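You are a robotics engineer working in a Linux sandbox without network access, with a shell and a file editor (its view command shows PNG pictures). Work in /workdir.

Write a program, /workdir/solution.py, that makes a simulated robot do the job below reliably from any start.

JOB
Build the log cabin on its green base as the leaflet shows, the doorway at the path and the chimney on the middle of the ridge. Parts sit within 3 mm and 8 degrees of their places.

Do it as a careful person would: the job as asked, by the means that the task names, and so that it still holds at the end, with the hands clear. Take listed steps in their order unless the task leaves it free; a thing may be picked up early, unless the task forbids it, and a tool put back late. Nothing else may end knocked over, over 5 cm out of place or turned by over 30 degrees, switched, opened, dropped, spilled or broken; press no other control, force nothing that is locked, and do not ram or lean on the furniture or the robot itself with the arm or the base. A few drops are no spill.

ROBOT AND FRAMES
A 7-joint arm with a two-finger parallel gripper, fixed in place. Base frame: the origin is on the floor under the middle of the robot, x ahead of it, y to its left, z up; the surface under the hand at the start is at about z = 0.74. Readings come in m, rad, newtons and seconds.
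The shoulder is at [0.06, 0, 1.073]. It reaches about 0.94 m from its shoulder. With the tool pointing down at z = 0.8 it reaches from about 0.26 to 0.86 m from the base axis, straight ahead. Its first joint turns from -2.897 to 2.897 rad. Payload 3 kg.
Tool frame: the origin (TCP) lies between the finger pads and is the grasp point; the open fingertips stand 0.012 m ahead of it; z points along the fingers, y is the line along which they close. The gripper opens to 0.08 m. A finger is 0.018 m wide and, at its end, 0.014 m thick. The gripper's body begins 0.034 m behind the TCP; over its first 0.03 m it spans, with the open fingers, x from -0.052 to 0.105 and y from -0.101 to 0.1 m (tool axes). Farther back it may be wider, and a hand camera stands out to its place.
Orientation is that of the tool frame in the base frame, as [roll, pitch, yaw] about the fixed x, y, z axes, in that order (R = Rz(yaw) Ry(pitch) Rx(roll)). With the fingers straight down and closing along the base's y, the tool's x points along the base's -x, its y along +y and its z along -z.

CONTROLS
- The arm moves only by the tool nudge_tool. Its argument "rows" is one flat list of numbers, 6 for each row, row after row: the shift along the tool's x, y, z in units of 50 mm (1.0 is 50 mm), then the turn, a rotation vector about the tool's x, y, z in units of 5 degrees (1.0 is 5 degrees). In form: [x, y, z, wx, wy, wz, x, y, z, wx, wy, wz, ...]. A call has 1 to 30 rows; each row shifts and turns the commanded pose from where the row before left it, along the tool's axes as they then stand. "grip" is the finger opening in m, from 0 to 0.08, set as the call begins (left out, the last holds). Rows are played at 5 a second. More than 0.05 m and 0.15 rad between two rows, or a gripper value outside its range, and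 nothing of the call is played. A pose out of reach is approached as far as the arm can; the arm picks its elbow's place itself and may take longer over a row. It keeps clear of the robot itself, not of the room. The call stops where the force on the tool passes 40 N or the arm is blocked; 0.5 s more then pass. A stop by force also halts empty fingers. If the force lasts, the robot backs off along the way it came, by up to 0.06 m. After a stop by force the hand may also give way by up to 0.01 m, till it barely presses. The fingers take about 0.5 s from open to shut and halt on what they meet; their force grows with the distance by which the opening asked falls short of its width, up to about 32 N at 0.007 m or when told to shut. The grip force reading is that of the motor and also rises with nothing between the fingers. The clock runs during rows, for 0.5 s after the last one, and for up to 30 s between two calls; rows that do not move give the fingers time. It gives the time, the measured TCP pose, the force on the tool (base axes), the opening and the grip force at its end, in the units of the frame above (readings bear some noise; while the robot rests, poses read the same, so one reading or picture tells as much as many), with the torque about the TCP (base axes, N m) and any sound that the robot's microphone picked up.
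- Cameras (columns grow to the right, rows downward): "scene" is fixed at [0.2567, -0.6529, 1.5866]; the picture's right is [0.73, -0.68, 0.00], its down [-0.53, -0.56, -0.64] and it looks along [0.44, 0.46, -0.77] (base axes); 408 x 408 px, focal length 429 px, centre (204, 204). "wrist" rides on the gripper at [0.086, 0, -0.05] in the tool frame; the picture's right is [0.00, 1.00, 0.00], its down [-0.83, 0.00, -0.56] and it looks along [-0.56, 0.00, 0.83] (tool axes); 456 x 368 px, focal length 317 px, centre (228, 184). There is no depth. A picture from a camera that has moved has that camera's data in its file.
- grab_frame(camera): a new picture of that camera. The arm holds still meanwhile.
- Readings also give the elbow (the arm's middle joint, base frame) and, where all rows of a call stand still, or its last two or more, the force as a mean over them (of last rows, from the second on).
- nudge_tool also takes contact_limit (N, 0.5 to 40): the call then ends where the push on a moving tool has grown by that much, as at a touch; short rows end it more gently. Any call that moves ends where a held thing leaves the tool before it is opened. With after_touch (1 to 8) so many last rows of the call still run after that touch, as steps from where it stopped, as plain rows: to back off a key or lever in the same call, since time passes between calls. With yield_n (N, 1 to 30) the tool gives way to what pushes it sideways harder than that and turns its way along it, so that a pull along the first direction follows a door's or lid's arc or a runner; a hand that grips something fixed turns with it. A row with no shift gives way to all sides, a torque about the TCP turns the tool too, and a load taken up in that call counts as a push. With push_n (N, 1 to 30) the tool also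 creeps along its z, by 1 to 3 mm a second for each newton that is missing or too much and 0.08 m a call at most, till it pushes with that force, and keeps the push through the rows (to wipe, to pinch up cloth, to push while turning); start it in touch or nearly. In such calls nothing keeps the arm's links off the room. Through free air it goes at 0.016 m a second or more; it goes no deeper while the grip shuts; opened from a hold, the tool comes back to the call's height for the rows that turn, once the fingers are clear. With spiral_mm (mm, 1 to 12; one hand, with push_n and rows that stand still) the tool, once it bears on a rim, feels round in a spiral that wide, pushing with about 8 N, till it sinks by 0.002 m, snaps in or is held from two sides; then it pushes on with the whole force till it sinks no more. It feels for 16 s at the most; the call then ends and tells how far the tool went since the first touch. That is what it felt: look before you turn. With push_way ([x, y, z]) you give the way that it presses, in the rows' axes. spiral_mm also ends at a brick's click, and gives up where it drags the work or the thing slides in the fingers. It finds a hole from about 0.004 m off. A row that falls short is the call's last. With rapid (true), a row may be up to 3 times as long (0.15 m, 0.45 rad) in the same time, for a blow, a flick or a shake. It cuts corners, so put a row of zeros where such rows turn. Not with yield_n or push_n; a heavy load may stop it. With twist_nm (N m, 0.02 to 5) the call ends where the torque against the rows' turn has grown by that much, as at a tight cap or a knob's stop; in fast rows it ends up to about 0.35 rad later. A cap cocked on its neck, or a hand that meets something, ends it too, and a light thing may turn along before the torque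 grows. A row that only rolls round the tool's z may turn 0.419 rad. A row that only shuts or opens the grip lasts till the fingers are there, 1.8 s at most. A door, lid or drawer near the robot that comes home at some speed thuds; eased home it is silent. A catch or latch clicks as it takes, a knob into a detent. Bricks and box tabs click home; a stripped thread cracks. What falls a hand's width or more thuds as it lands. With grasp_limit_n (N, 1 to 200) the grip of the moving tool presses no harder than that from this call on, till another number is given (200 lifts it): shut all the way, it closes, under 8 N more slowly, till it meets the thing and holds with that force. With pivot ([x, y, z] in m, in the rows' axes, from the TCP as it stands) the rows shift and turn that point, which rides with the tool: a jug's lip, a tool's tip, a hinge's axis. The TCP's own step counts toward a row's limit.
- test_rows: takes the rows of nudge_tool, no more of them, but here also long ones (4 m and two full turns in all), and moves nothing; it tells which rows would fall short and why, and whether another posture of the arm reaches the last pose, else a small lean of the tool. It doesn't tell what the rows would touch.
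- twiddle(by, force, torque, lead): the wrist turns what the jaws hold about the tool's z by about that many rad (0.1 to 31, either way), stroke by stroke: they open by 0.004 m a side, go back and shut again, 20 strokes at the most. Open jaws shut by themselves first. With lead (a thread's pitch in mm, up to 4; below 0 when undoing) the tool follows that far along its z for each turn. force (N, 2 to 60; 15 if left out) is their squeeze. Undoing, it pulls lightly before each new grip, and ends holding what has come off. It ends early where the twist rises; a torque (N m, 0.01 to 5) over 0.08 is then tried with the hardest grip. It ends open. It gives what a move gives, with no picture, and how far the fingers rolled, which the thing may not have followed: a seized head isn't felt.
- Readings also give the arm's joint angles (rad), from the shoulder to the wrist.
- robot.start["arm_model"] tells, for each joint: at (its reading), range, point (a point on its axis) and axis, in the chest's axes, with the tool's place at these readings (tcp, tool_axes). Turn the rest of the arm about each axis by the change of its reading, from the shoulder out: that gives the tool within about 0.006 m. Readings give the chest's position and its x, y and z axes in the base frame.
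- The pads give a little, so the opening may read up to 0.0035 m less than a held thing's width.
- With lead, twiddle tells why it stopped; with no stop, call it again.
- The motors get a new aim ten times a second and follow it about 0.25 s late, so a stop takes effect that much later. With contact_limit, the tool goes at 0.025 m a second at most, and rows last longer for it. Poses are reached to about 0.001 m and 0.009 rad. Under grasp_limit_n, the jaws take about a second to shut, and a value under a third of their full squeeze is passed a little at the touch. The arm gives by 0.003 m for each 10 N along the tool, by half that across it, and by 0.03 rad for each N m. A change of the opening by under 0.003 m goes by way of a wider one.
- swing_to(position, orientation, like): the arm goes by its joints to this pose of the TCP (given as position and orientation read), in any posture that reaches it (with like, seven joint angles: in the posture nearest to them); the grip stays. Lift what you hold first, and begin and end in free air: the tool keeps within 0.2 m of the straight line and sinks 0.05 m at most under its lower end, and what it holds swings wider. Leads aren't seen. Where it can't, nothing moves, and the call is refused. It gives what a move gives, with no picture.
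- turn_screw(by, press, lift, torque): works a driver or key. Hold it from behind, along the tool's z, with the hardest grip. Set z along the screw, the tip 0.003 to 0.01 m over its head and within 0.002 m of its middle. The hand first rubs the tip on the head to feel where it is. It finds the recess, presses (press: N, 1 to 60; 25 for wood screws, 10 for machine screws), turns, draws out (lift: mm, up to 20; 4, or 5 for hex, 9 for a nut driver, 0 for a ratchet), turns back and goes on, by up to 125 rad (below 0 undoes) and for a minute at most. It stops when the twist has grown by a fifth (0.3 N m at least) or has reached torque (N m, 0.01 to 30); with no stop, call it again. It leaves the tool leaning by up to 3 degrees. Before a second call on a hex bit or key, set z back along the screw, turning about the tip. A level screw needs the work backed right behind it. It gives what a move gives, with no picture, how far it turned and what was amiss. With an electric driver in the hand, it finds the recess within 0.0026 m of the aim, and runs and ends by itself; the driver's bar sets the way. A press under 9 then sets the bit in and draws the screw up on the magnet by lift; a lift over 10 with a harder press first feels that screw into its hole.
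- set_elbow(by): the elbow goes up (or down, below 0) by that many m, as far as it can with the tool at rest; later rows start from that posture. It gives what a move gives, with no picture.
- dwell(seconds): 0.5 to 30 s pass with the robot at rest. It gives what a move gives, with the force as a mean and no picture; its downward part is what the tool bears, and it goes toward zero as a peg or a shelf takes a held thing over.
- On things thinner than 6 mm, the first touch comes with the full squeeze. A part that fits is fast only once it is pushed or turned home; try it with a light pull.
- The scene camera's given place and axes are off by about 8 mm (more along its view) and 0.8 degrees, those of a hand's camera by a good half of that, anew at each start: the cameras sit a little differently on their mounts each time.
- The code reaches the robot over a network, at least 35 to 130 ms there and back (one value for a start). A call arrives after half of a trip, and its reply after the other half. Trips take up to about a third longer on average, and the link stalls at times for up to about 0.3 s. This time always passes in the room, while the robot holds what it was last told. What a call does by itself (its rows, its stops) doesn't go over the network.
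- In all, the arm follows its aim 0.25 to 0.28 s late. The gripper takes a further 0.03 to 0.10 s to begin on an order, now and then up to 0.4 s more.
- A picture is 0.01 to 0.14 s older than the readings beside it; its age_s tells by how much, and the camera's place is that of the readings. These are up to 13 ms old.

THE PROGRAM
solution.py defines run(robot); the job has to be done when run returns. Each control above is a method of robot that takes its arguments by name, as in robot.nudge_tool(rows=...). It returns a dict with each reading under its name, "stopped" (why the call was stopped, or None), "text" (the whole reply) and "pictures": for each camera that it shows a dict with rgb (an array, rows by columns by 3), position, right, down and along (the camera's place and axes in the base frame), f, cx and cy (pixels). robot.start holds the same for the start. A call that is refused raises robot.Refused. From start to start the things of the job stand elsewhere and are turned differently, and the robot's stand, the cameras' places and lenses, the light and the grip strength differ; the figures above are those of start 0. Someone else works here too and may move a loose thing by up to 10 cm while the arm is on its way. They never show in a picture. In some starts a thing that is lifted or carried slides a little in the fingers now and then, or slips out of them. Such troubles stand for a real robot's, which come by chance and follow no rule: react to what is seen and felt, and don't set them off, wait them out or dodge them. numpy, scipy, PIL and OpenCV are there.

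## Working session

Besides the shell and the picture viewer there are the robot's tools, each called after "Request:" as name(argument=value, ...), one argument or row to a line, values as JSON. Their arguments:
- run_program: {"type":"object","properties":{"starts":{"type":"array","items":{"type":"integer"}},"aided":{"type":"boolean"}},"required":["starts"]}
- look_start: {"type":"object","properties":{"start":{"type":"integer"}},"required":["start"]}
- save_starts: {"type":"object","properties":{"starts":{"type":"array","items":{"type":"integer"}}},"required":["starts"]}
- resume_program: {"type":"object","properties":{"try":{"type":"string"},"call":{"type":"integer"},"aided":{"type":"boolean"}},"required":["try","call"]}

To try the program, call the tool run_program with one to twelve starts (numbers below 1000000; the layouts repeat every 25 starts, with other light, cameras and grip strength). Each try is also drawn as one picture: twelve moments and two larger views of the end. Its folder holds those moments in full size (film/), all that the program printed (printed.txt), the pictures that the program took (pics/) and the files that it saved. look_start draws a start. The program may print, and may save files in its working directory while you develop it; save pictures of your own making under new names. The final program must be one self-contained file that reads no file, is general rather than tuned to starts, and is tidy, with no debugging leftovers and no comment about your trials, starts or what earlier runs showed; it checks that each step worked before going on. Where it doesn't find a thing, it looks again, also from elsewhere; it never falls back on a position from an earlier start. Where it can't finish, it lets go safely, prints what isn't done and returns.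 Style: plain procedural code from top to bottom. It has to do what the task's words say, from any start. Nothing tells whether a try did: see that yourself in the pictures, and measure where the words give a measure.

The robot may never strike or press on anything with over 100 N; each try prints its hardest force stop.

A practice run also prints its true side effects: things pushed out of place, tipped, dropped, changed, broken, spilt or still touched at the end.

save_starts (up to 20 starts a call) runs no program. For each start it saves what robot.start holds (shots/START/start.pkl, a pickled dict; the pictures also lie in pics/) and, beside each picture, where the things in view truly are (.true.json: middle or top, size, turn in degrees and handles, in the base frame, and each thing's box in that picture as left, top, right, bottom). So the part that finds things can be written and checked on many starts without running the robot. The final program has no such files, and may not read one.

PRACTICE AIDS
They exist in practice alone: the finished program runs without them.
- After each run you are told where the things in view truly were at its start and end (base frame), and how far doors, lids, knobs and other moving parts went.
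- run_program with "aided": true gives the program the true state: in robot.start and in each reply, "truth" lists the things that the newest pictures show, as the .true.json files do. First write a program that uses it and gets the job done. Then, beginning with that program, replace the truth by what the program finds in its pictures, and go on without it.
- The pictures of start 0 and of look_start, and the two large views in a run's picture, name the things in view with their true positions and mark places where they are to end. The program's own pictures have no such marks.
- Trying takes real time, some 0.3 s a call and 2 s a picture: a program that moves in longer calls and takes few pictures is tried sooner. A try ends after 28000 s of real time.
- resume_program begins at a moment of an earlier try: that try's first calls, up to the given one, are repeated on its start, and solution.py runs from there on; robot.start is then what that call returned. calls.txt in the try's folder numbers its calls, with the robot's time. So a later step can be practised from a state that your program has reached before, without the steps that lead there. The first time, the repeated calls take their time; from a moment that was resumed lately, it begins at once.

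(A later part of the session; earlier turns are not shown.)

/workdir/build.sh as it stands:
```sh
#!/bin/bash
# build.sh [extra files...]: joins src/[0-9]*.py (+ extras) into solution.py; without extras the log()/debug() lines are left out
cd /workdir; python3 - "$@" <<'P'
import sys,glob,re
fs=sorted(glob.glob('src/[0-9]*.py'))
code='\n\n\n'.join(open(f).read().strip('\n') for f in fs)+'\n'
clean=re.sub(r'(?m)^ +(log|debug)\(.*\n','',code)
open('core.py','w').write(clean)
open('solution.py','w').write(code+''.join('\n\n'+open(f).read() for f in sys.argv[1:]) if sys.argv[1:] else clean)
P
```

```bash
cd /workdir; cat src/70_move.py src/80_run.py
```

```text
# ---------------------------------------------------------------- moving a part

def other_lies(world, part):
    """The part's pose and the others that it could be mistaken for."""
    pose, shape = part["pose"], part["shape"]
    guesses = [resting(world, shape, pose), resting(world, shape, pose @ (BY_ENDS if part["kind"] == "chimney" else ON_SIDE))]
    return [pose] + [guess for guess in guesses if abs(guess[2, 3] - pose[2, 3]) < 5 * MM]


def holding(world, grasp):
    """Whether the fingers stand as far apart as this grasp needs."""
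    return -4 * MM < world["reading"]["gripper_width"] - grasp["width"] < 1.5 * MM + grasp["slack"]


def look_closely(world, part):
    """Refits the part to a new picture. Gives the view, or None if the part is not as expected."""
    view = snap(world)
    score, pose = best_fit(world, part["kind"], other_lies(world, part), [view], (12, 8, 5, 3, 2), part)
    debug(world, "close", view, part["kind"], pose, part["pose"], score)
    distance, angle = gap_between(part["pose"], pose)
    if score > 0.35:
        part["pose"] = pose
    else:
        world["doubt"] = pose[:3, 3]
    return view if score > 0.35 and distance < 4 * MM and angle < 7 * DEG else None


def reach_for(world, move):
    """Brings the open fingers round the part. Tells whether they are there."""
    part, grasp = move["part"], move["grasp"]["pose"]
    part["pose"] = move["start"]
    if travel(world, part["pose"] @ grasp @ shift(z=-HOVER), grip=move["opening"]):
        views = [look_closely(world, part)]
        if not views[0]:
            return False
        ready = part["pose"] @ grasp @ shift(z=-22 * MM)
        if (play(world, straight(world["aim"], ready, 15 * MM) + [ready])
                and steer(world, ready, finger_points(move["opening"]), 1.2 * MM)):
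            way = [world["aim"] @ shift(z=depth * MM) for depth in (4, 7, 10, 13, 16, 18, 19.5, 21, 22)]
            play(world, way, contact_limit=5)
        if step_between(ready, world["tool"])[2] > 18.5 * MM:
            views.append(look_closely(world, part))
            if views[1]:
                part["pose"] = best_fit(world, part["kind"], [part["pose"]], views, (4, 3, 2), part)[1]
            return views[1] is not None
    log("   blocked", step_between(part["pose"] @ grasp, world["tool"]) / U, world["reading"]["stopped"])
    world["failed"].append(move["start"] @ grasp)
    world["doubt"] = part["pose"][:3, 3]
    return False


def withdraw(world):
    slide(world, -world["aim"][:3, 2] * HOVER, 10 * MM)


def pick_up(world, move):
    """Grips the part and lifts it. Tells whether it is in the hand."""
    part, grasp = move["part"], move["grasp"]
    if reach_for(world, move):
        miss = step_between(part["pose"] @ grasp["pose"], world["tool"]) * (1, 0, 1, 0, 1, 0)
        set_grip(world, 0)
        log("   width", world["reading"]["gripper_width"], world["reading"]["wrist_force"], miss / U, quiet=grasp["steady"])
        if holding(world, grasp):
            forget(world, part)
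            part["moves"] += 1
            world.update(held=part, hold=inverse(stepped(grasp["pose"], miss)), failed=[])
            slide(world, (0, 0, 25 * MM), 6 * MM)
            return True
        set_grip(world, move["opening"])
        world["failed"].append(move["start"] @ grasp["pose"])
        world["doubt"] = part["pose"][:3, 3]
    withdraw(world)
    return False


def measure_hold(world, grasp):
    """Sees how the held part sits between the fingers. Gives the view, or None if it does not show that."""
    view, shape, hold = snap(world), world["held"]["shape"], world["hold"]
    holds = [hold, inverse(grasp["square"])] if grasp["slack"] else [hold]
    stiffness = leeway(1.5, 0.5, 5, 0.1 + grasp["slack"] / MM, 2, 0.3, inverse(hold))
    sinking = -world["tool"][2, :3] * (MM, 0, MM)
    best, pose = -1, None
    for pitch, depth, start in product((0, 7, -7, 15, -15), (0, 3, 6, 9, 12), holds):
        guess = world["tool"] @ shift(*depth * sinking) @ turn(y=pitch * DEG) @ start
        score, found = fit_closely(shape, guess, [view], (12, 8, 5, 3, 2) if pitch or depth else (5, 3, 2), stiffness)
        if score > best + 0.03:
            best, pose = score, found
        if best > 0.55 and depth == 12 and start is holds[-1]:
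            break
    debug(world, "hold", view, world["held"]["kind"], pose, world["tool"] @ hold, best)
    if best < 0.35:
        return None
    world["hold"] = inverse(world["tool"]) @ pose
    return view


def lower(world, goal, above, below):
    """Lowers the held part on to the goal until it touches. Gives how far above the goal that was."""
    ready = shift(z=above) @ goal @ inverse(world["hold"])
    load = apply(world["hold"], world["held"]["shape"]["corners"])
    if play(world, straight(world["aim"], ready, 5 * MM) + [ready], contact_limit=5) and steer(world, ready, load, 0.6 * MM):
        slide(world, (0, 0, -above - below), 1.2 * MM, contact_limit=4)
    log("   seat", step_between(goal, world["tool"] @ world["hold"]) / U, world["reading"]["wrist_force"], world["reading"]["gripper_width"], (world["reading"]["stopped"] or "free")[-50:])
    return (world["tool"] @ world["hold"] - goal)[2, 3]


def seat(world, grasp, goal):
    """Sets the held part into its place on the cabin. Tells whether it has sunk in there."""
    part = world["held"]
    if part["kind"] == "roof panel":
        # Set down a little way up the slope, it clears the gables' lips and then slides down to them.
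        goal = goal @ shift(y=3 * MM * np.sign(goal[2, 1]))
    for x, y in ((0, 0), (0, 0), (1.5, 0), (-1.5, 0), (0, 1.5), (0, -1.5), (1.5, 1.5), (-1.5, -1.5), (1.5, -1.5), (-1.5, 1.5)):
        view = holding(world, grasp) and measure_hold(world, grasp)
        if not view or base_misfit(world, view, [(part["shape"]["hull"], world["tool"] @ world["hold"])]) > 0.07 * part["moves"]:
            return False
        height = lower(world, goal @ shift(x * MM, y * MM), 7 * MM, 4 * MM)
        if height < -3 * MM or height > 12 * MM or not holding(world, grasp):
            return False
        if height < 2.3 * MM:
            centre(world, shift(z=height + 0.3 * MM) @ goal)
            return True
        slide(world, (0, 0, 4 * MM), 4 * MM)
    return False


def centre(world, goal):
    """Eases the seated part, and the logs under it within their play, towards the goal."""
    for _ in range(3):
        error = (goal - world["tool"] @ world["hold"])[:3, 3]
        if np.linalg.norm(error[:2]) < 0.8 * MM or not slide(world, 0.7 * error, MM, contact_limit=4):
            break
    log("   centred", step_between(goal, world["tool"] @ world["hold"]) / U, quiet=True)


def release(world, pile):
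    """Lets go of the held part, which joins the loose or the built ones, and withdraws."""
    part = world["held"]
    part["pose"] = world["tool"] @ world["hold"]
    set_grip(world, min(world["reading"]["gripper_width"] + 9 * MM, WIDE_OPEN))
    world[pile].append(part)
    world["held"] = None
    withdraw(world)


def set_aside(world, grasp, goals):
    """Puts the held part down on a free spot."""
    part = world["held"]
    measure_hold(world, grasp)
    actual = dict(grasp, pose=inverse(world["hold"]) @ shift(z=-3 * MM))
    goal = best_access(world, part, goals + spare_poses(world, part, UPRIGHT), actual, (0,))[1]
    if goal is None:
        goal = part["pose"]
    travel(world, shift(z=25 * MM) @ goal @ inverse(world["hold"]))
    if holding(world, grasp):
        measure_hold(world, grasp)
        lower(world, goal, 8 * MM, 15 * MM)
        release(world, "loose")


def deliver(world, move):
    """Carries the held part to its goal; if it will not go in there, to a free spot."""
    grasp = move["grasp"]
    if move["final"]:
        if travel(world, shift(z=25 * MM) @ move["goal"] @ inverse(world["hold"])) and seat(world, grasp, move["goal"]):
            release(world, "built")
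            return
        slide(world, (0, 0, 25 * MM), 8 * MM)
    if holding(world, grasp):
        log("   aside", world["reading"]["gripper_width"])
        set_aside(world, grasp, [] if move["final"] else [move["goal"]])
    log("   DROPPED", world["reading"]["clock"], world["tool"][:3, 3] / MM, world["reading"]["gripper_width"], quiet=not world["held"])
    world.update(held=None, doubt=world["tool"][:3, 3])
# ---------------------------------------------------------------- the job

def view_base(world, ahead, distance, yaw, tilt):
    away = world["leaflet"]["pose"][:3, 0]
    return look(world, world["base"]["pose"][:3, 3] + ahead * away, distance, heading(away) + yaw * DEG, tilt * DEG)


def sight_base(world):
    """Finds the base roughly from high above. Gives the view that shows it, or None."""
    last = world["base"]["pose"]
    for yaw, distance in ((0, 0.38), (0, 0.5), (60, 0.5), (-60, 0.5)):
        view = view_base(world, 0, distance, yaw, 18)
        poses = spot_base(view, last[2, 3])
        if poses:
            move_base(world, min(poses, key=lambda pose: gap_between(pose, last)[1]) if world["built"] else poses[0])
            fit_base(world, [view], (10, 6, 3))
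            return view
    return None


def place_room(world):
    """Finds the base in a wide picture, and puts the leaflet and the workbench where they stand to it."""
    picture = world["robot"].start["pictures"]["scene"]
    view = make_view(picture, colour_cast([picture["rgb"]]))
    for bearing in (0, 35, -35, None):
        poses = spot_base(view, world["table"] + LAWN * MM)
        if poses or bearing is None:
            break
        view = look(world, apply(turn(z=bearing * DEG), (0.55, 0, world["table"])), 0.45, bearing * DEG, 10 * DEG)
    if poses:
        middle = poses[0] @ shift(-15 * MM, 0, -LAWN * MM)
        world["base"]["pose"] = poses[0]
        world["leaflet"]["pose"] = middle @ turn(z=np.pi * (middle[:2, 0] @ middle[:2, 3] < 0)) @ shift(0.17)
        world["workbench"]["pose"] = world["leaflet"]["pose"] @ shift(y=-0.54)


def find_base(world):
    """Finds the base, and on it the camera's true seat on the hand. Gives the views of it, or None."""
    place_room(world)
    for _ in range(4):
        views = [sight_base(world)]
        if not views[0]:
            continue
        fit_leaflet(world, views, 90, 0)
        for stance in ((0, 0.25, 80, 28), (-0.06, 0.15, 170, 22), (0.06, 0.15, 20, 46),
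                       (0, 0.25, -80, 28), (-0.06, 0.15, 0, 10)):
            views.append(view_base(world, *stance))
            fit_mount(world, views, (16, 10, 6, 3, 2))
        log("cal", np.array([[base_misfit(world, view), agreement(SHAPES["base"], world["base"]["pose"], [view])] for view in views]).T.ravel())
        if all(base_misfit(world, view) < 0.03 for view in views):
            world["table"] = world["leaflet"]["pose"][2, 3] = world["base"]["pose"][2, 3] - LAWN * MM
            return views
        world["mount"] = np.eye(4)
        world["base"]["pose"][2, 3] = world["table"] + LAWN * MM
    return None


def follow_base(world):
    """Finds the base anew, in case it has been moved."""
    view = sight_base(world)
    if view:
        fit_base(world, [view, view_base(world, 0, 0.27, -80, 28), view_base(world, 0, 0.27, 80, 28)], (10, 6, 3, 2))
    debug(world, "FOLLOW", view, "base", world["base"]["pose"])


def in_place(world, number, views):
    """Refits the built part with this number to the views. Tells whether it is where the leaflet has it."""
    part = world["built"][number]
    goal = world["base"]["pose"] @ STEPS[number][1]
    goal = min((goal @ alike for alike in part["shape"]["alike"]), key=lambda pose: gap_between(pose, part["pose"])[1])
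    part["score"], pose = best_fit(world, part["kind"], [goal, part["pose"], shift(z=4.5 * MM) @ goal], views, (8, 5, 3, 2), part)
    debug(world, "check", views[-1], part["kind"], pose, goal, part["score"], views[0], quiet=number < len(world["built"]) - 1)
    if part["score"] < 0.45:
        return False
    part["pose"] = pose
    distance, angle = gap_between(goal, pose)
    lifted = (apply(pose, part["shape"]["corners"]) - apply(goal, part["shape"]["corners"]))[:, 2].max()
    return distance < 2.4 * MM and angle < 6 * DEG and lifted < 3 * MM


def check_cabin(world):
    """Looks whether the base and the newest parts are in place. Parts that are not count as loose again."""
    views = [snap(world)] if world["doubt"] is None else []
    for yaw in (80, -80, 0):
        views.append(view_base(world, 0, 0.27 + 0.004 * len(world["built"]), yaw, 28))
        if yaw == 80 and base_misfit(world, views[-1]) > 0.03:
            follow_base(world)
            views, world["doubt"] = [snap(world)], world["base"]["pose"][:3, 3]
        wrong = [number for number in range(len(world["built"]))[-3:] if not in_place(world, number, views)]
        if not wrong:
            return
    world["loose"] += [part for part in world["built"][wrong[0]:] if part["score"] >= 0.45]
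    world["built"] = world["built"][:wrong[0]]
    if not all_found(world):
        world["doubt"] = world["base"]["pose"][:3, 3]
    log("   WRONG", wrong)


def build(world):
    """Moves parts until the cabin stands or no move is left."""
    for _ in range(4 * len(STEPS)):
        if len(world["built"]) == len(STEPS):
            return
        if world["doubt"] is not None:
            search(world, world["doubt"])
            world["doubt"] = None
        move = plan_move(world)
        if move is None:
            world.update(loose=[], failed=[])
            find_parts(world, survey(world, 0, 0.34))
            search(world, world["base"]["pose"][:3, 3])
            move = plan_move(world)
        if move is None:
            return
        log(len(world["built"]), move["part"]["kind"], "t", world["reading"]["clock"], "from", move["start"][:3, 3] / MM, move["start"][2, :3], "grasp", move["grasp"]["pose"][:3, 3] / MM, move["grasp"]["pose"][:3, 2], round(move["opening"] / MM), move["final"])
        if pick_up(world, move):
            deliver(world, move)
            check_cabin(world)


def run(robot):
    world = new_world(robot)
    base_views = find_base(world)
    if base_views is None:
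        print("Not done: the base was not found, so nothing is built.")
        return
    views = survey(world, 0, 0.36)
    fit_leaflet(world, base_views + views, 24, 100)
    find_workbench(world, views)
    find_boards(world, views)
    find_parts(world, views)
    if not all_found(world):
        find_parts(world, survey(world, 70 * DEG, 0.3))
    debug(world, "survey", views + base_views)
    log("found", len(world["loose"]), "mount", step_between(np.eye(4), world["mount"]) / U, world["base"]["pose"][:3, 3] / MM)
    build(world)
    view_base(world, 0, 0.35, 80, 28)
    debug(world, "finish", None)
    if len(world["built"]) == len(STEPS):
        print("The cabin is built.")
    else:
        print("Not done: still to be placed:", ", ".join(kind for kind, _ in STEPS[len(world["built"]):]))
```

```bash
cd /workdir; cat src/30_see.py src/40_base.py
```

```text
# ---------------------------------------------------------------- pictures

def chroma(rgb):
    """Red over green, green over blue and brightness, all as logarithms."""
    logs = cv2.GaussianBlur(np.log(rgb.astype(np.float32) + 4), (0, 0), 0.8)
    return logs[..., 0] - logs[..., 1], logs[..., 1] - logs[..., 2], logs.mean(2)


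def colour_cast(pictures):
    """The tint of the grey things in these pictures."""
    red, yellow, light = np.hstack([np.reshape(chroma(rgb), (3, -1))[:, ::7] for rgb in pictures])
    tints = np.c_[red, yellow][(light > 3.8) & (light < 5.3)]
    cast = np.array([0.0, 0.06])
    for radius in (0.2, 0.12, 0.06):
        near = tints[np.linalg.norm(tints - cast, axis=1) < radius]
        if len(near):
            cast = np.median(near, axis=0)
    return cast


def colour_maps(rgb, cast):
    """For each colour of the kit, how well each pixel matches it (0 to 1)."""
    red, yellow, light = chroma(rgb)
    vivid = np.interp(light, (2.3, 2.9, 3.5, 4.0, 4.6, 5.05, 5.4), (0.6, 0.85, 1.1, 1.05, 0.9, 0.66, 0.42))
    faded = np.interp(light, (5.0, 5.55), (1, 0.3))
    red, yellow = (red - cast[0] * faded) / vivid, (yellow - cast[1] * faded) / vivid
    hue = np.arctan2(yellow, red) / DEG
    strength = np.hypot(red, yellow)
    lawn = ramp(strength, 0.25, 0.42) * ramp(hue, 92, 101) * ramp(hue, 128, 120)
    grey = ramp(strength, 0.24, 0.14)
    maps = {"wood": ramp(red, 0.33, 0.5) * np.maximum(ramp(hue, 20, 30) * ramp(red, 0.95, 0.8), ramp(light, 3.3, 2.9)),
            "red": ramp(red, 0.45, 0.8) * ramp(hue, 32, 24),
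            "green": ramp(-red, 0.25, 0.5) * ramp(abs(hue), 118, 128),
            "board": ramp(red, 0.1, 0.16) * ramp(red, 0.4, 0.32) * ramp(yellow, 0.42, 0.34),
            "bare": ramp(red, -0.06, -0.02) * ramp(light, 2.9, 3.1),
            "lawn": lawn, "path": 1 - lawn, "grey": grey, "paper": grey}
    return {name: image.astype(np.float32) for name, image in maps.items()}


def make_view(picture, cast):
    camera = shift(*picture["position"])
    axes = np.c_[picture["right"], picture["down"], picture["along"]]
    camera[:3, :3] = Rotation.from_matrix(axes).as_matrix()
    rgb = np.asarray(picture["rgb"])
    smooth = cv2.GaussianBlur(rgb.astype(np.float32), (0, 0), 0.6)
    light = np.log(smooth.mean(2) + 15)
    return {"rgb": rgb, "smooth": smooth, "light": light, "maps": colour_maps(rgb, cast),
            "slopes": np.dstack([cv2.Sobel(light, -1, 1, 0), cv2.Sobel(light, -1, 0, 1)]) / 8,
            "nominal": camera, "camera": camera, "f": picture["f"],
            "centre": np.array([picture["cx"], picture["cy"]]) - 0.5, "fingers": []}


def snap(world):
    """A picture of the hand camera, with the camera's true place."""
    view = make_view(world["robot"].grab_frame(camera="wrist")["pictures"]["wrist"], world["cast"])
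    view["camera"] = view["nominal"] @ world["mount"]
    view["tool"] = world["tool"]
    view["fingers"] = [(finger_solids(world["reading"]["gripper_width"]), world["tool"])]
    return view


def project(view, points):
    local = apply(inverse(view["camera"]), points)
    return local[:, :2] / np.maximum(local[:, 2:], MM) * view["f"] + view["centre"]


def unproject(view, pixels, height):
    """The points at this height that the pixels show."""
    rays = np.c_[(pixels - view["centre"]) / view["f"], np.ones(len(pixels))] @ view["camera"][:3, :3].T
    eye = view["camera"][:3, 3]
    return eye + rays * (height - eye[2]) / np.minimum(rays[:, 2:], -0.01)


def pick_pixels(image, pixels):
    """Image values at a table (rows by columns by 2) of pixels."""
    return cv2.remap(image, pixels.astype(np.float32), None, cv2.INTER_LINEAR, borderMode=cv2.BORDER_REPLICATE)


def in_sight(view, points, hiders=()):
    """Which points are in the picture and not behind the fingers or the hiders (solids, pose)."""
    pixels = project(view, points)
    seen = (pixels > 3).all(1) & (pixels < np.array(view["rgb"].shape[1::-1]) - 4).all(1)
    for solids, pose in view["fingers"] + list(hiders):
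        back = inverse(pose)
        seen[seen] = first_hit(solids, apply(back, view["camera"][:3, 3]), apply(back, points[seen])) > 0.997
    return seen


def unexplained(view, hiders):
    """A mask of the pixels that show none of the hiders."""
    mask = np.ones(view["rgb"].shape[:2], np.uint8)
    for solids, pose in hiders:
        for solid in solids:
            pixels = np.clip(project(view, apply(pose, solid["corners"])), -30000, 30000)
            cv2.fillConvexPoly(mask, cv2.convexHull(np.round(pixels).astype(np.int32)), 0)
    return cv2.erode(mask, np.ones((5, 5)))


def viewpoint(world, target, distance, yaw, tilt):
    """The free tool pose nearest to one from which the camera looks at the target as asked."""
    lens = world["lens"]
    slant = np.arccos(lens[2, 2])
    choices = grid(np.arange(-180, 180, 15) * DEG, np.arange(4, 62, 6) * DEG, (1, 1.25, 1.6, 2.2))
    costs = abs(choices[:, 0]) / (30 * DEG) + abs(choices[:, 1] - tilt) / (15 * DEG) + 4 * choices[:, 2]
    for swing, lean, farther in choices[np.argsort(costs)]:
        pose = turn(z=yaw + swing) @ turn(y=slant - lean) @ DOWN
        pose = shift(*target - apply(pose @ lens, (0, 0, distance * farther))) @ pose
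        if reachable(world, pose) and clearance(world, apply(pose, hand_points(world, WIDE_OPEN))) > 25 * MM:
            return pose
    return None


def look(world, target, distance, yaw, tilt):
    """A picture of the target, looking along yaw and tilted from straight down."""
    pose = viewpoint(world, target, distance, yaw, tilt)
    if pose is not None:
        travel(world, pose, grip=WIDE_OPEN)
    return snap(world)


# ---------------------------------------------------------------- fitting outlines

def outline(shape, pose, view, hiders=()):
    """The shape's edge samples that the view shows: indices, pixels, normals, and which are on its rim."""
    points, tangents, normals_a, normals_b = shape["samples"].transpose(1, 0, 2)
    eye = apply(inverse(pose), view["camera"][:3, 3])
    facing_a, facing_b = (((eye - points) * normals).sum(1) > 0 for normals in (normals_a, normals_b))
    crease = facing_a & facing_b & ((normals_a * normals_b).sum(1) < 0.6)
    outward = normals_a + normals_b
    index = np.nonzero((facing_a != facing_b) | crease)[0]
    index = index[first_hit(shape["solids"], eye, points[index] + 0.1 * MM * outward[index]) > 0.995]
    index = index[in_sight(view, apply(pose, points[index]), hiders)]
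    pixels = project(view, apply(pose, points[index]))
    along = project(view, apply(pose, points[index] + 0.1 * MM * tangents[index])) - pixels
    away = project(view, apply(pose, points[index] + 0.1 * MM * outward[index])) - pixels
    normals = along[:, ::-1] * (1, -1) / (np.linalg.norm(along, axis=1)[:, None] + 1e-12)
    normals *= np.where((normals * away).sum(1) < 0, -1, 1)[:, None]
    sideways = normals @ (inverse(pose) @ view["camera"])[:3, :2].T
    beyond = points[index] + sideways * np.linalg.norm(points[index] - eye, axis=1)[:, None] * 1.2 / view["f"]
    rim = np.zeros(len(index), bool)
    for colour in set(shape["colours"][index]):
        own = shape["colours"][index] == colour
        rim[own] = np.isinf(first_hit([s for s in shape["solids"] if s["colour"] == colour], eye, beyond[own]))
    return index, pixels, normals, rim


def find_edges(shape, pose, view, reach, hiders=()):
    """For each sample of the outline, the likeliest edge in the picture within reach (pixels)."""
    index, pixels, normals, rim = outline(shape, pose, view, hiders)
    if reach > 4:
        index, pixels, normals, rim = index[rim], pixels[rim], normals[rim], rim[rim]
    if len(index) == 0:
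        return None
    offsets = np.arange(-reach - 2.5, reach + 2.6, 0.5)
    lines = pixels[:, None] + normals[:, None] * offsets[:, None]
    beside = normals[:, None, ::-1] * (1, -1)
    shade = sum(pick_pixels(view["smooth"], lines + k * beside) for k in (-1, 0, 1)) / 3
    match = np.zeros(lines.shape[:2])
    for colour in set(shape["colours"][index]):
        own = shape["colours"][index] == colour
        match[own] = pick_pixels(view["maps"][colour], lines[own])
    jump = np.linalg.norm(shade[:, 5:-3] - shade[:, 3:-5], axis=2)
    before, here, after = jump[:, :-2], jump[:, 1:-1], jump[:, 2:]
    contrast = here / (shade[:, 5:-5].mean(2) + 25)
    inside = np.maximum(match[:, 2:-8], match[:, :-10])
    beyond = np.minimum(match[:, 8:-2], match[:, 10:]) * np.where(shape["colours"][index] == "grey", 0.6, 1)[:, None]
    leaving = np.clip(inside - beyond, 0, 1) * rim[:, None]
    trust = ramp(contrast, 0.015, 0.08) * (0.05 + 0.25 * inside + leaving) * ((here >= before) & (here > after))
    offsets = offsets[5:-5]
    best = np.arange(len(index)), np.argmax(trust * np.sqrt(here) * np.exp(-(offsets / reach) ** 2), 1)
    bend = np.minimum(before - 2 * here + after, -1e-6)[best]
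    found = offsets[best[1]] + np.clip(0.25 * (before - after)[best] / bend, -0.25, 0.25)
    return {"points": shape["samples"][index, 0], "pixels": pixels + normals * found[:, None],
            "normals": normals, "trust": np.minimum(trust[best], 1), "offsets": found, "rim": rim,
            "inside": inside[:, len(offsets) // 2], "contrast": contrast[best], "index": index}


def edge_errors(edges, pose, view):
    """Pixel errors of the edges, and their slopes for steps of the thing and of the camera."""
    relative = inverse(view["camera"]) @ pose
    local = apply(relative, edges["points"])
    flat = local[:, :2] / local[:, 2:]
    errors = ((flat * view["f"] + view["centre"] - edges["pixels"]) * edges["normals"]).sum(1)
    pull = np.c_[edges["normals"], -(flat * edges["normals"]).sum(1)] * view["f"] / local[:, 2:]
    own = pull @ relative[:3, :3]
    return errors, np.c_[own, np.cross(edges["points"], own)], -np.c_[pull, np.cross(local, pull)]


def leeway(x, y, z, about_x, about_y, about_z, axes=np.eye(4)):
    """Stiffness that holds a fit near its guess, given the play (mm, degrees) along these axes."""
    both = np.kron(np.eye(2), axes[:3, :3])
    return both @ np.diag(np.r_[np.array([x, y, z]) * MM, np.array([about_x, about_y, about_z]) * DEG] ** -2.0) @ both.T


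def fit(shape, guess, views, reaches, stiffness, hiders=()):
    """The pose near the guess that lays the shape's outline on the edges in the views."""
    pose = guess
    for reach in reaches:
        found = [(find_edges(shape, pose, view, reach, hiders), view) for view in views]
        for _ in range(3):
            matrix, vector = stiffness.copy(), stiffness @ step_between(guess, pose)
            for edges, view in found:
                if edges:
                    errors, slopes, _ = edge_errors(edges, pose, view)
                    weights = edges["trust"] / (1 + (errors / (0.3 * reach)) ** 2) / reach ** 2
                    matrix += slopes.T @ (slopes * weights[:, None])
                    vector += slopes.T @ (errors * weights)
            pose = stepped(pose, -np.linalg.solve(matrix, vector))
    return pose


def scan(shape, pose, views, steps, hiders=()):
    """The score and the pose of that shift which lays the shape's outline along the most edges."""
    marks = [np.zeros((len(steps), 20))]
    for view in views:
        index, _, normals, _ = outline(shape, pose, view, hiders)
        if len(index):
            points = apply(pose, shape["samples"][index, 0]) + steps[:, None]
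            slope = pick_pixels(view["slopes"], project(view, points.reshape(-1, 3)).reshape(len(steps), -1, 2))
            across, along = (abs((slope * way).sum(2)) for way in (normals, normals[:, ::-1] * (1, -1)))
            marks.append(np.sqrt(ramp(across - 1.5 * along, 0.005, 0.12)))
    scores = np.hstack(marks).mean(1) - 2 * np.linalg.norm(steps, axis=1) ** 2
    return scores.max(), shift(*steps[np.argmax(scores)]) @ pose


def fit_closely(shape, guess, views, reaches, stiffness, hiders=()):
    """A fit that also sorts out the closely spaced edges across the part. Gives its score and pose."""
    pose = fit(shape, guess, views, reaches, stiffness, hiders)
    shifted = scan(shape, pose, views, np.outer(np.linspace(-6, 6, 41) * MM, pose[:3, 0]), hiders)[1]
    poses = [pose, fit(shape, shifted, views, (4, 3, 2), stiffness, hiders)]
    scores = [agreement(shape, pose, views, hiders) for pose in poses]
    return max(scores), poses[np.argmax(scores - np.array([0, 0.02]))]


def fit_mount(world, views, reaches):
    """Fits the base's pose and the camera's seat on the hand to the views, both at once."""
    base = world["base"]
    for reach in reaches:
        found = [(find_edges(SHAPES["base"], base["pose"], view, reach), view) for view in views]
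        for _ in range(4):
            level = shift(*base["pose"][:3, 3]) @ turn(z=heading(base["pose"][:3, 0]))
            matrix = np.zeros((12, 12))
            matrix[:6, :6], matrix[6:, 6:] = leeway(50, 50, 50, 0.01, 0.01, 20), leeway(2, 2, 2, 0.3, 0.3, 0.3)
            vector = matrix @ np.r_[step_between(level, base["pose"]), step_between(np.eye(4), world["mount"])]
            for edges, view in found:
                if edges:
                    errors, *slopes = edge_errors(edges, base["pose"], view)
                    slopes = np.hstack(slopes)
                    weights = edges["trust"] / (1 + (errors / (0.25 * reach)) ** 2)
                    matrix += slopes.T @ (slopes * weights[:, None])
                    vector += slopes.T @ (errors * weights)
            step = -np.linalg.solve(matrix, vector)
            base["pose"], world["mount"] = stepped(base["pose"], step[:6]), stepped(world["mount"], step[6:])
            for view in views:
                view["camera"] = view["nominal"] @ world["mount"]


def agreement(shape, pose, views, hiders=()):
    """How well (0 to 1) the shape fits: its rim has to bound its colour, its outline to lie on edges along each axis."""
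    bounding, sharp = np.full((2, 2, 6), [[0], [1e-6]])
    for view in views:
        edges = find_edges(shape, pose, view, 2, hiders)
        if edges:
            sides = edges["normals"] @ (inverse(pose) @ view["camera"])[:3, :2].T
            shares = np.maximum(np.c_[sides, -sides], 0) ** 4
            close = np.exp(-(edges["offsets"] / 1.3) ** 2)
            bounding += [ramp(edges["trust"], 0.1, 0.6) * close * edges["rim"], edges["rim"]] @ shares
            sharp += [ramp(edges["contrast"], 0.03, 0.1) * np.sqrt(close), np.ones(len(close))] @ shares
    counts = np.sqrt(bounding[1])
    by_colour = (bounding[0] / bounding[1]) @ counts / max(counts.sum(), 8)
    marks, weights = sharp[:, :3] + sharp[:, 3:]
    by_edges = np.min((marks / weights)[weights > 5], initial=1)
    return min(by_colour, np.sqrt(by_colour * by_edges))
# ---------------------------------------------------------------- the base and the leaflet

def spot_base(view, height):
    """The two rough poses of the base that fit its lawn in the view, the one with the path in place first."""
    lawn = cv2.morphologyEx((view["maps"]["lawn"] > 0.5).astype(np.uint8), cv2.MORPH_OPEN, np.ones((3, 3)))
    contours = cv2.findContours(lawn, cv2.RETR_EXTERNAL, cv2.CHAIN_APPROX_NONE)[0]
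    for contour in sorted(contours, key=cv2.contourArea, reverse=True)[:3]:
        points = unproject(view, contour[:, 0].astype(float), height)
        (x, y), sides, angle = cv2.minAreaRect((points[:, :2] / MM).astype(np.float32))
        if 235 < max(sides) < 330 and 140 < min(sides) < 225:
            yaw = angle * DEG + (np.pi / 2 if sides[1] > sides[0] else 0)
            poses = [shift(x * MM, y * MM, height) @ turn(z=yaw + flip) @ shift(15 * MM) for flip in (0, np.pi)]
            path = grid(np.arange(-135, -90, 5), (-8, 0, 8), (0,)) * MM
            return sorted(poses, key=lambda pose: pick_pixels(lawn, project(view, apply(pose, path))[None]).mean())
    return []


def move_base(world, pose):
    """Notes a new pose of the base, with all that stands on it."""
    change = pose @ inverse(world["base"]["pose"])
    for thing in [world["base"]] + world["built"]:
        thing["pose"] = change @ thing["pose"]


def fit_base(world, views, reaches):
    move_base(world, fit(SHAPES["base"], world["base"]["pose"], views, reaches,
                         leeway(30, 30, 0.001, 0.0001, 0.0001, 10), hulls(world["built"] + world["loose"])))


def base_misfit(world, view, hiders=()):
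    """The share of the lawn in the view that is not where the base's noted pose puts it."""
    lawn = SHAPES["base"]["hull"][:1], world["base"]["pose"]
    rest = SHAPES["base"]["solids"][1:], world["base"]["pose"]
    free = unexplained(view, view["fingers"] + list(hiders) + hulls([world["leaflet"]] + world["loose"]))
    covered = (unexplained(view, [lawn]) == 1) | (unexplained(view, [rest] + hulls(world["built"])) == 0)
    on, off = (cv2.erode(mask.astype(np.uint8) & free, np.ones((13, 13))) for mask in (~covered, covered))
    lacking, stray = (cv2.morphologyEx(mask & (view["maps"][colour] > 0.5), cv2.MORPH_OPEN, np.ones((5, 5)))
                      for mask, colour in ((on, "bare"), (off, "lawn")))
    return (lacking.sum() + stray.sum()) / (on.sum() + stray.sum() + 1000)


def new_world(robot):
    start = robot.start
    tool = tool_pose(start)
    picture = start["pictures"]["wrist"]
    cast = colour_cast([picture["rgb"]])
    return {"robot": robot, "reading": start, "tool": tool, "aim": tool, "table": 0.74,
            "shoulder": np.add(start["chest position"], start["arm_model"]["point"][1]),
            "cast": cast, "lens": inverse(tool) @ make_view(picture, cast)["camera"], "mount": np.eye(4),
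            "base": make_thing("base", shift(0.7, 0, 0.74 + LAWN * MM)),
            "leaflet": make_thing("leaflet", shift(0.85, 0, 0.74)),
            "workbench": make_thing("workbench", shift(0.85, -0.54, 0.74)),
            "boards": [], "loose": [], "built": [], "held": None, "hold": None, "failed": [], "doubt": None}


def fit_leaflet(world, views, ahead, sideways):
    """Finds the leaflet's pose as the one whose rim has bright paper inside it."""
    shape, pose = SHAPES["leaflet"], world["leaflet"]["pose"]
    for span in (1, 0.15):
        steps = span * grid(np.arange(-ahead, ahead + 1, 3) * MM, np.arange(-sideways, sideways + 1, 4) * MM,
                            np.arange(-12, 13) * DEG)
        cos, sin = np.cos(steps[:, 2:]), np.sin(steps[:, 2:])
        scores = np.zeros(len(steps))
        for view in views:
            index, _, normals, rim = outline(shape, pose, view, [(SHAPES["base"]["hull"], world["base"]["pose"])])
            if rim.any():
                (x, y, z), normals = shape["samples"][index[rim][::2], 0].T, normals[rim][::2]
                points = np.stack([steps[:, :1] + cos * x - sin * y, steps[:, 1:2] + sin * x + cos * y, 0 * cos + z], -1)
                pixels = project(view, apply(pose, points.reshape(-1, 3))).reshape(len(steps), -1, 2)
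                light = np.log(view["smooth"].min(2) + 10)
                inner = np.minimum(*[pick_pixels(light, pixels - k * normals) for k in (2, 4)])
                outer = np.maximum(*[pick_pixels(light, pixels + k * normals) for k in (2, 6)])
                scores += ramp(inner - outer, 0.02, 0.2).sum(1)
        x, y, yaw = steps[np.argmax(scores)]
        pose = pose @ shift(x, y) @ turn(z=yaw)
    world["leaflet"]["pose"] = pose
```

```bash
cd /workdir; cat src/50_find.py src/55_survey.py; cat x_dbg.py; cat lg.sh; cat tmp/t6.py; cat sv.py
```

```text
# ---------------------------------------------------------------- finding the loose parts

CELL = 2 * MM
PLAN_X = np.arange(-0.56, 0.19, CELL)
PLAN_Y = np.arange(-0.66, 0.54, CELL)
PLAN_SIZE = len(PLAN_X), len(PLAN_Y)


def ground(world, points, things=()):
    """Height of the table, or of the highest board, lawn or other given thing, under each point."""
    heights = np.zeros(len(points))
    level = points * (1, 1, 0) + (0, 0, world["table"])
    far = 1000
    for solids, pose in [(SHAPES["base"]["hull"][:1], world["base"]["pose"])] + hulls(world["boards"] + list(things)):
        back = inverse(pose)
        hits = first_hit(solids, apply(back, (0, 0, world["table"] + far)), apply(back, level))
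        heights = np.maximum(heights, far * (1 - hits))
    return world["table"] + heights


def make_plan(world, views, height, hiders=()):
    """A plan of the table at a height over the ground: its points, and where and how well each view shows them."""
    points = apply(world["leaflet"]["pose"], grid(PLAN_X, PLAN_Y, (0,)))
    points[:, 2] = ground(world, points) + height
    hiders = hulls([world["leaflet"], world["base"]] + world["built"] + list(hiders))
    layers = []
    for view in views:
        rays = view["camera"][:3, 3] - points
        weight = in_sight(view, points - rays * height / rays[:, 2:], hiders) * (rays[:, 2] / np.linalg.norm(rays, axis=1)) ** 6
        layers.append((project(view, points).reshape(*PLAN_SIZE, 2), weight.reshape(PLAN_SIZE)))
    return {"points": points.reshape(*PLAN_SIZE, 3), "layers": layers}


def plan_map(plan, images):
    """The images, one for each of the plan's views, merged into one seen from above."""
    total = sum(pick_pixels(image, pixels) * weight for image, (pixels, weight) in zip(images, plan["layers"]))
    return (total / (sum(weight for _, weight in plan["layers"]) + 1e-4)).astype(np.float32)


def missing(world, kind):
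    """How many parts of this kind are neither built in nor found."""
    return sum(step == kind for step, _ in STEPS) - sum(thing["kind"] == kind for thing in world["loose"] + world["built"])


def find_workbench(world, views):
    """Finds the line where the grey table ends on the right."""
    grey = plan_map(make_plan(world, views, 0), [view["maps"]["grey"] for view in views])
    lines = grid(np.arange(-0.63, -0.5, MM), np.arange(-0.15, 0.15, 0.003))
    rows = np.nonzero((PLAN_X > -0.52) & (PLAN_X < -0.05))[0]
    cells = np.dstack(np.broadcast_arrays((lines[:, :1] + lines[:, 1:] * PLAN_X[rows] - PLAN_Y[0]) / CELL, rows))
    y, yaw = lines[np.argmax((pick_pixels(grey, cells + (1.5, 0)) - pick_pixels(grey, cells - (1.5, 0))).sum(1))]
    world["workbench"]["pose"] = world["leaflet"]["pose"] @ shift(y=y) @ turn(z=yaw)


def find_boards(world, views):
    plan = make_plan(world, views, BOARD * MM, [world["workbench"]])
    brown = plan_map(plan, [view["maps"]["board"] for view in views]) > 0.6
    brown = cv2.morphologyEx(brown.astype(np.uint8), cv2.MORPH_OPEN, np.ones((5, 5)))
    count, labels = cv2.connectedComponents(cv2.dilate(brown, np.ones((21, 21))))
    for label in range(1, count):
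        points = plan["points"][(labels == label) & (brown > 0)]
        (x, y), (length, width), angle = cv2.minAreaRect((points[:, :2] / MM).astype(np.float32))
        if min(length, width) > 150:
            slab = [box(-length / 2, length / 2, -width / 2, width / 2, -BOARD, 0, "board")]
            pose = shift(x * MM, y * MM, world["table"] + BOARD * MM) @ turn(z=angle * DEG)
            world["boards"].append({"kind": "board", "shape": make_shape(slab, slab, ()), "pose": pose})


def resting(world, shape, pose, things=()):
    """The pose in which the shape comes to rest, tilted where it lies across an edge or on the things."""
    points = apply(pose, shape["samples"][:, 0])
    arms = points - pose[:3, 3]
    rise, about_x, about_y = linprog((1, 0, 0), np.c_[-np.ones(len(arms)), -arms[:, 1], arms[:, 0]],
                                     points[:, 2] - ground(world, points, things),
                                     bounds=[(-1, 1), (-0.3, 0.3), (-0.3, 0.3)]).x
    return shift(*pose[:3, 3] + (0, 0, rise)) @ turn(about_x, about_y) @ shift(*-pose[:3, 3]) @ pose


def neighbours(world, shape, place, ignore=None):
    """The base and the parts, as far as they lie near the shape at this place."""
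    return [thing for thing in [world["base"]] + world["loose"] + world["built"] if thing is not ignore
            and np.linalg.norm((thing["pose"][:3, 3] - place)[:2]) < shape["radius"] + thing["shape"]["radius"] + 0.05]


def footprint(shape, turning):
    """A pattern that answers to the shape, seen from above, with a free margin round it."""
    half = int(shape["radius"] / CELL) + 6
    inside = np.zeros((2 * half + 1, 2 * half + 1), np.uint8)
    corners = cv2.convexHull(np.round(8 * (apply(turning, shape["corners"])[:, 1::-1] / CELL + half)).astype(np.int32))
    cv2.fillConvexPoly(inside, corners, 1, shift=3)
    near, far = (cv2.dilate(inside, cv2.getStructuringElement(cv2.MORPH_ELLIPSE, (k, k))) for k in (3, 11))
    return (inside / inside.sum() - 0.6 * (far - near) / (far - near).sum()).astype(np.float32)


def candidates(world, plan, image, shape):
    """Places and yaws where the plan's image looks like the shape, the best first."""
    yaws = np.arange(0, np.pi, 5 * MM / shape["radius"])
    answers = np.array([cv2.filter2D(image, -1, footprint(shape, turn(z=yaw)), borderType=cv2.BORDER_CONSTANT)
                        for yaw in yaws])
    best = answers.max(0)
    rows, columns = np.nonzero((best == cv2.dilate(best, np.ones((7, 7)))) & (best > 0.25))
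    for k in np.argsort(-best[rows, columns]):
        yaw = yaws[np.argmax(answers[:, rows[k], columns[k]])]
        yield plan["points"][rows[k], columns[k]], yaw + heading(world["leaflet"]["pose"][:3, 0])


def best_fit(world, kind, guesses, views, reaches, ignore=None):
    """The score and the pose with which a part of this kind fits the views best, starting from each guess."""
    shape = SHAPES[kind]
    views = [view for view in views if in_sight(view, apply(guesses[0], shape["samples"][::9, 0])).mean() > 0.2]
    hiders = hulls(neighbours(world, shape, guesses[0][:3, 3], ignore))
    fits = [fit_closely(shape, guess, views, reaches, leeway(20, 20, 2.5, 2, 2, 15, inverse(guess)), hiders)
            for k, guess in enumerate(guesses) if not any(np.allclose(guess, other, atol=MM) for other in guesses[:k])]
    return max(fits, key=lambda entry: entry[0])


def find_coloured(world, views, plan, kind):
    """Adds the missing parts of this kind that the views show."""
    shape = SHAPES[kind]
    image = plan_map(plan, [view["maps"][shape["colours"][0]] * unexplained(view, hulls(world["loose"])) for view in views])
    known, misses = len(world["loose"]), 0
    for place, yaw in candidates(world, plan, image, shape):
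        if missing(world, kind) == 0 or misses > 5:
            break
        if all(outside(solid, apply(inverse(pose), place[None])) > 7 * MM
               for solids, pose in hulls(world["loose"][known:]) for solid in solids):
            guesses = [resting(world, shape, shift(*place) @ turn(z=yaw) @ lie, things)
                       for things in ([], neighbours(world, shape, place)) for lie in LIES[kind]]
            score, pose = best_fit(world, kind, guesses, views, (14, 9, 6, 4, 2))
            if score > 0.5:
                world["loose"].append(make_thing(kind, pose))
            else:
                misses += 1
            log("   seen" if score > 0.5 else "   miss", kind, pose[:3, 3] / MM, round(score, 2), quiet=score > 0.65 and not world["built"])


def grey_edges(world, view):
    """Sharp edges of grey surfaces that belong to no known thing."""
    mask = unexplained(view, hulls(world["loose"] + world["built"] + [world["leaflet"]]))
    for thing in world["boards"] + [world["base"]]:
        off = unexplained(view, hulls([thing]))
        mask &= off | cv2.erode(1 - off, np.ones((17, 17)))
    fine = abs(cv2.GaussianBlur(view["light"], (0, 0), 0.8) - cv2.GaussianBlur(view["light"], (0, 0), 2.5))
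    return ramp(fine, 0.015, 0.08) * cv2.erode(view["maps"]["grey"] * mask, np.ones((3, 3)))


def chimney_guesses(world, views, place):
    """The poses near the place in which the chimney's outline runs along the most edges."""
    shape = SHAPES["chimney"]
    views = [view for view in views if in_sight(view, place[None])[0]]
    steps = grid(np.arange(-24, 25, 1.5), np.arange(-24, 25, 1.5), (0,)) * MM
    found = []
    for lie, last in zip(LIES["chimney"], (180, 180, 360, 360)):
        rise = ground(world, place[None])[0] - apply(lie, shape["corners"])[:, 2].min()
        found += [scan(shape, shift(*place[:2], rise) @ turn(z=yaw * DEG) @ lie, views, steps) for yaw in range(0, last, 12)]
    found.sort(key=lambda entry: -entry[0])
    return [guess for _, pose in found[:5] for guess in (pose, resting(world, shape, pose))]


def find_chimney(world, views, plan):
    """Adds the chimney, which is as grey as the table, if the views show it."""
    image = plan_map(plan, [grey_edges(world, view) for view in views])
    image = cv2.GaussianBlur(image, (0, 0), 9)
    xx, xy, yy = (cv2.Sobel(image, -1, 2 - k, k) * 20 for k in range(3))
    spots = -(xx + yy) / 2 - np.hypot((xx - yy) / 2, xy)
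    rows, columns = np.nonzero((spots == cv2.dilate(spots, np.ones((15, 15)))) & (spots > 0.005))
    for k in np.argsort(-spots[rows, columns])[:6]:
        guesses = chimney_guesses(world, views, plan["points"][rows[k], columns[k]])
        score, pose = best_fit(world, "chimney", guesses, views, (4, 3, 2))
        log("   chim", round(spots[rows[k], columns[k]], 3), pose[:3, 3] / MM, round(score, 2))
        if score > 0.72:
            world["loose"].append(make_thing("chimney", pose))
            return
def find_parts(world, views):
    """Forgets the loose parts that are no longer where the views should show them, and adds the missing ones."""
    for part in list(world["loose"]):
        hiders = hulls(neighbours(world, part["shape"], part["pose"][:3, 3], part))
        points = apply(part["pose"], part["shape"]["samples"][::9, 0])
        showing = [view for view in views if in_sight(view, points, hiders).mean() > 0.7]
        if showing:
            score, pose = best_fit(world, part["kind"], [part["pose"]], showing, (4, 2), part)
            if score < 0.4 or gap_between(part["pose"], pose)[0] > 3 * MM:
                log("   gone", part["kind"], part["pose"][:3, 3] / MM, round(score, 2))
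                forget(world, part)
    plan = make_plan(world, views, 10 * MM, [world["workbench"]])
    for kind in ("roof panel", "gable", "side log", "end log", "door log"):
        if missing(world, kind):
            find_coloured(world, views, plan, kind)
    if missing(world, "chimney"):
        find_chimney(world, views, plan)


def forget(world, part):
    for pile in ("loose", "built"):
        world[pile] = [thing for thing in world[pile] if thing is not part]


def all_found(world):
    return not any(missing(world, kind) for kind in LIES)


def survey(world, yaw, distance):
    """Pictures of the whole table."""
    room = world["leaflet"]["pose"]
    places = ((-0.1, 0.14), (-0.1, 0.38), (-0.24, 0.28), (-0.4, 0.38), (-0.4, 0.14), (-0.4, -0.14),
              (-0.4, -0.42), (-0.24, -0.34), (-0.1, -0.42), (-0.1, -0.14))
    return [look(world, apply(room, (x, y, 0)), distance, heading(room[:3, 0]) + yaw, 14 * DEG) for x, y in places]


def search(world, place):
    """Takes stock of the parts round the place, and looks farther afield as long as any is missing."""
    place = np.r_[place[:2], world["table"]]
    views = []
    for yaw, distance in ((0, 0.3), (80, 0.32), (160, 0.36), (-70, 0.4)):
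        views.append(look(world, place, distance, heading(place) + yaw * DEG, 16 * DEG))
        debug(world, "search", views[-1])
        if len(views) > 1:
            find_parts(world, views)
            if all_found(world):
                return
    for yaw, distance in ((70, 0.3), (-20, 0.34)):
        if not all_found(world):
            find_parts(world, survey(world, yaw * DEG, distance))
import pickle,builtins,traceback,re
U=np.repeat([MM,DEG],3)
np.set_printoptions(precision=2,suppress=True,linewidth=200)
DBG=[]
def log(*a,quiet=False):
    s=' '.join(str(np.round(x,1) if isinstance(x,np.ndarray) and abs(x).max()>1 else x) for x in a)
    s=re.sub(r'(?<=\S) +',' ',s).replace('[ ','[').replace(' ]',']')
    with open('log.txt','a') as f: builtins.print(('~' if quiet else '')+s,file=f)
def slim(v): return v and ([slim(x) for x in v] if isinstance(v,list) else {k:v[k] for k in ('rgb','nominal','camera','f','centre','tool','fingers')})
def lite(t): return {k:t[k] for k in t if k!='shape'}
def debug(w,tag,view,kind=None,pose=None,ref=None,score=0,first=None,quiet=False):
    if tag=='finish':
        b=w['base']['pose'];away=heading(w['leaflet']['pose'][:3,0])
        vs=[look(w,apply(b,(0,0,.07)),.24,away+yaw*DEG,52*DEG) for yaw in (110,40,-60)]
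        out=[]
        for k,(kind,place) in list(enumerate(STEPS))[:len(w['built'])][-7:]:
            sc,p=best_fit(w,kind,[b@place],vs,(8,5,3,2),w['built'][k]);e=step_between(b@place,p)/U
            out.append('%s %.2f %s %.1f'%(kind[:4],sc,e[:3].round(1),np.linalg.norm(e[3:])))
        log('END',w['reading']['clock'],' | '.join(out))
        for v in vs: debug(w,'end',v)
        return
    log('  ',len(DBG),tag,*([] if ref is None else [(step_between(ref,pose)/U).round(1),round(score,2)]),*([pose[:3,3]/MM] if tag=='FOLLOW' else []),quiet=quiet or tag=='end')
    if quiet: return
    DBG.append(0)
    with open('dbg.pkl','ab') as f: pickle.dump(dict(tag=tag,view=slim(view),first=slim(first),part=kind and dict(kind=kind,pose=pose),ref=ref,score=score,hold=w['hold'],cast=w['cast'],mount=w['mount'],base=w['base']['pose'],leaflet=w['leaflet']['pose'],workbench=w['workbench']['pose'],built=[lite(t) for t in w['built']],loose=[lite(t) for t in w['loose']],boards=w['boards'] if len(DBG)==1 else None,clock=w['reading']['clock'],shoulder=w['shoulder'],lens=w['lens'],table=w['table']),f)
_run=run
def run(robot):
    try: _run(robot)
    except Exception as e:
        log(traceback.format_exc());builtins.print('CRASH',repr(e)[:200])
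#!/bin/bash
f=/workdir/runs/$1/log.txt; [ "$1" = fake ] && f=/workdir/tmp/fake/log.txt
grep -v '^~' $f | sed 's/ [^]]*changed by.*/ touch/; s/\b0\.\([0-9]\)/.\1/g; s/-0\. /0 /g; s/ 0\. / 0 /g; s/ 0\. / 0 /g'
import sys; sys.path.insert(0,'/workdir')
from off import *
def sim(s,w):
    out=[];t=time.time()
    while len(w['built'])<19:
        kind,place=STEPS[len(w['built'])]
        m=plan_move(w)
        if m is None:
            out.append(kind+' NONE');p=[p for p in w['loose'] if p['kind']==kind];p and (forget(w,p[0]),out.append(str((p[0]['pose'][:3,3]/MM).round())+str(p[0]['pose'][2,:3])))
        else:
            g=m['grasp']['pose'];T=m['start']@g
            if not m['final'] or m['grasp']['cost']>0: out.append('%s%d,%d/%d/r%d%s'%(m['part']['kind'][0],g[0,3]/MM,g[2,3]/MM,round(lean(T)/DEG),m['grasp']['slack']*4000,'' if m['final'] else '*'+'esu'[np.argmax(abs(m['goal'][2,:3]))]))
            m['part']['pose']=m['goal'];m['part']['moves']+=1
            if not m['final']: continue
            forget(w,m['part'])
        w['built'].append(make_thing(kind,w['base']['pose']@place))
    print(s,' '.join(out),round(time.time()-t,1),flush=True)
if __name__=='__main__':
  print({k:len(v) for k,v in GRASPS.items()})
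  W=pickle.load(open('tmp/W.pkl','rb'))
  for s in STARTS:
    w,C,S=load(s);w['leaflet'],w['boards']=W[s];find_workbench(w,S)
    find_parts(w,S);print('   found',len(w['loose']));sim(s,w)
# sv.py cols scale run:i,j,k run:i ...
import sys
from off import *
ims=[]
for a in sys.argv[3:]:
    r,idx=a.split(':');D=dbg(r)
    ims+=[show(D[int(i)],1,r[-4:]+' '+i) for i in idx.split(',')]
mont(ims,'/workdir/tmp/a.png',int(sys.argv[1]),float(sys.argv[2]))
```

```bash
cd /workdir; ./build.sh x_dbg.py; python3 -c "import ast;ast.parse(open('solution.py').read())"
```

```text
(no output)
```

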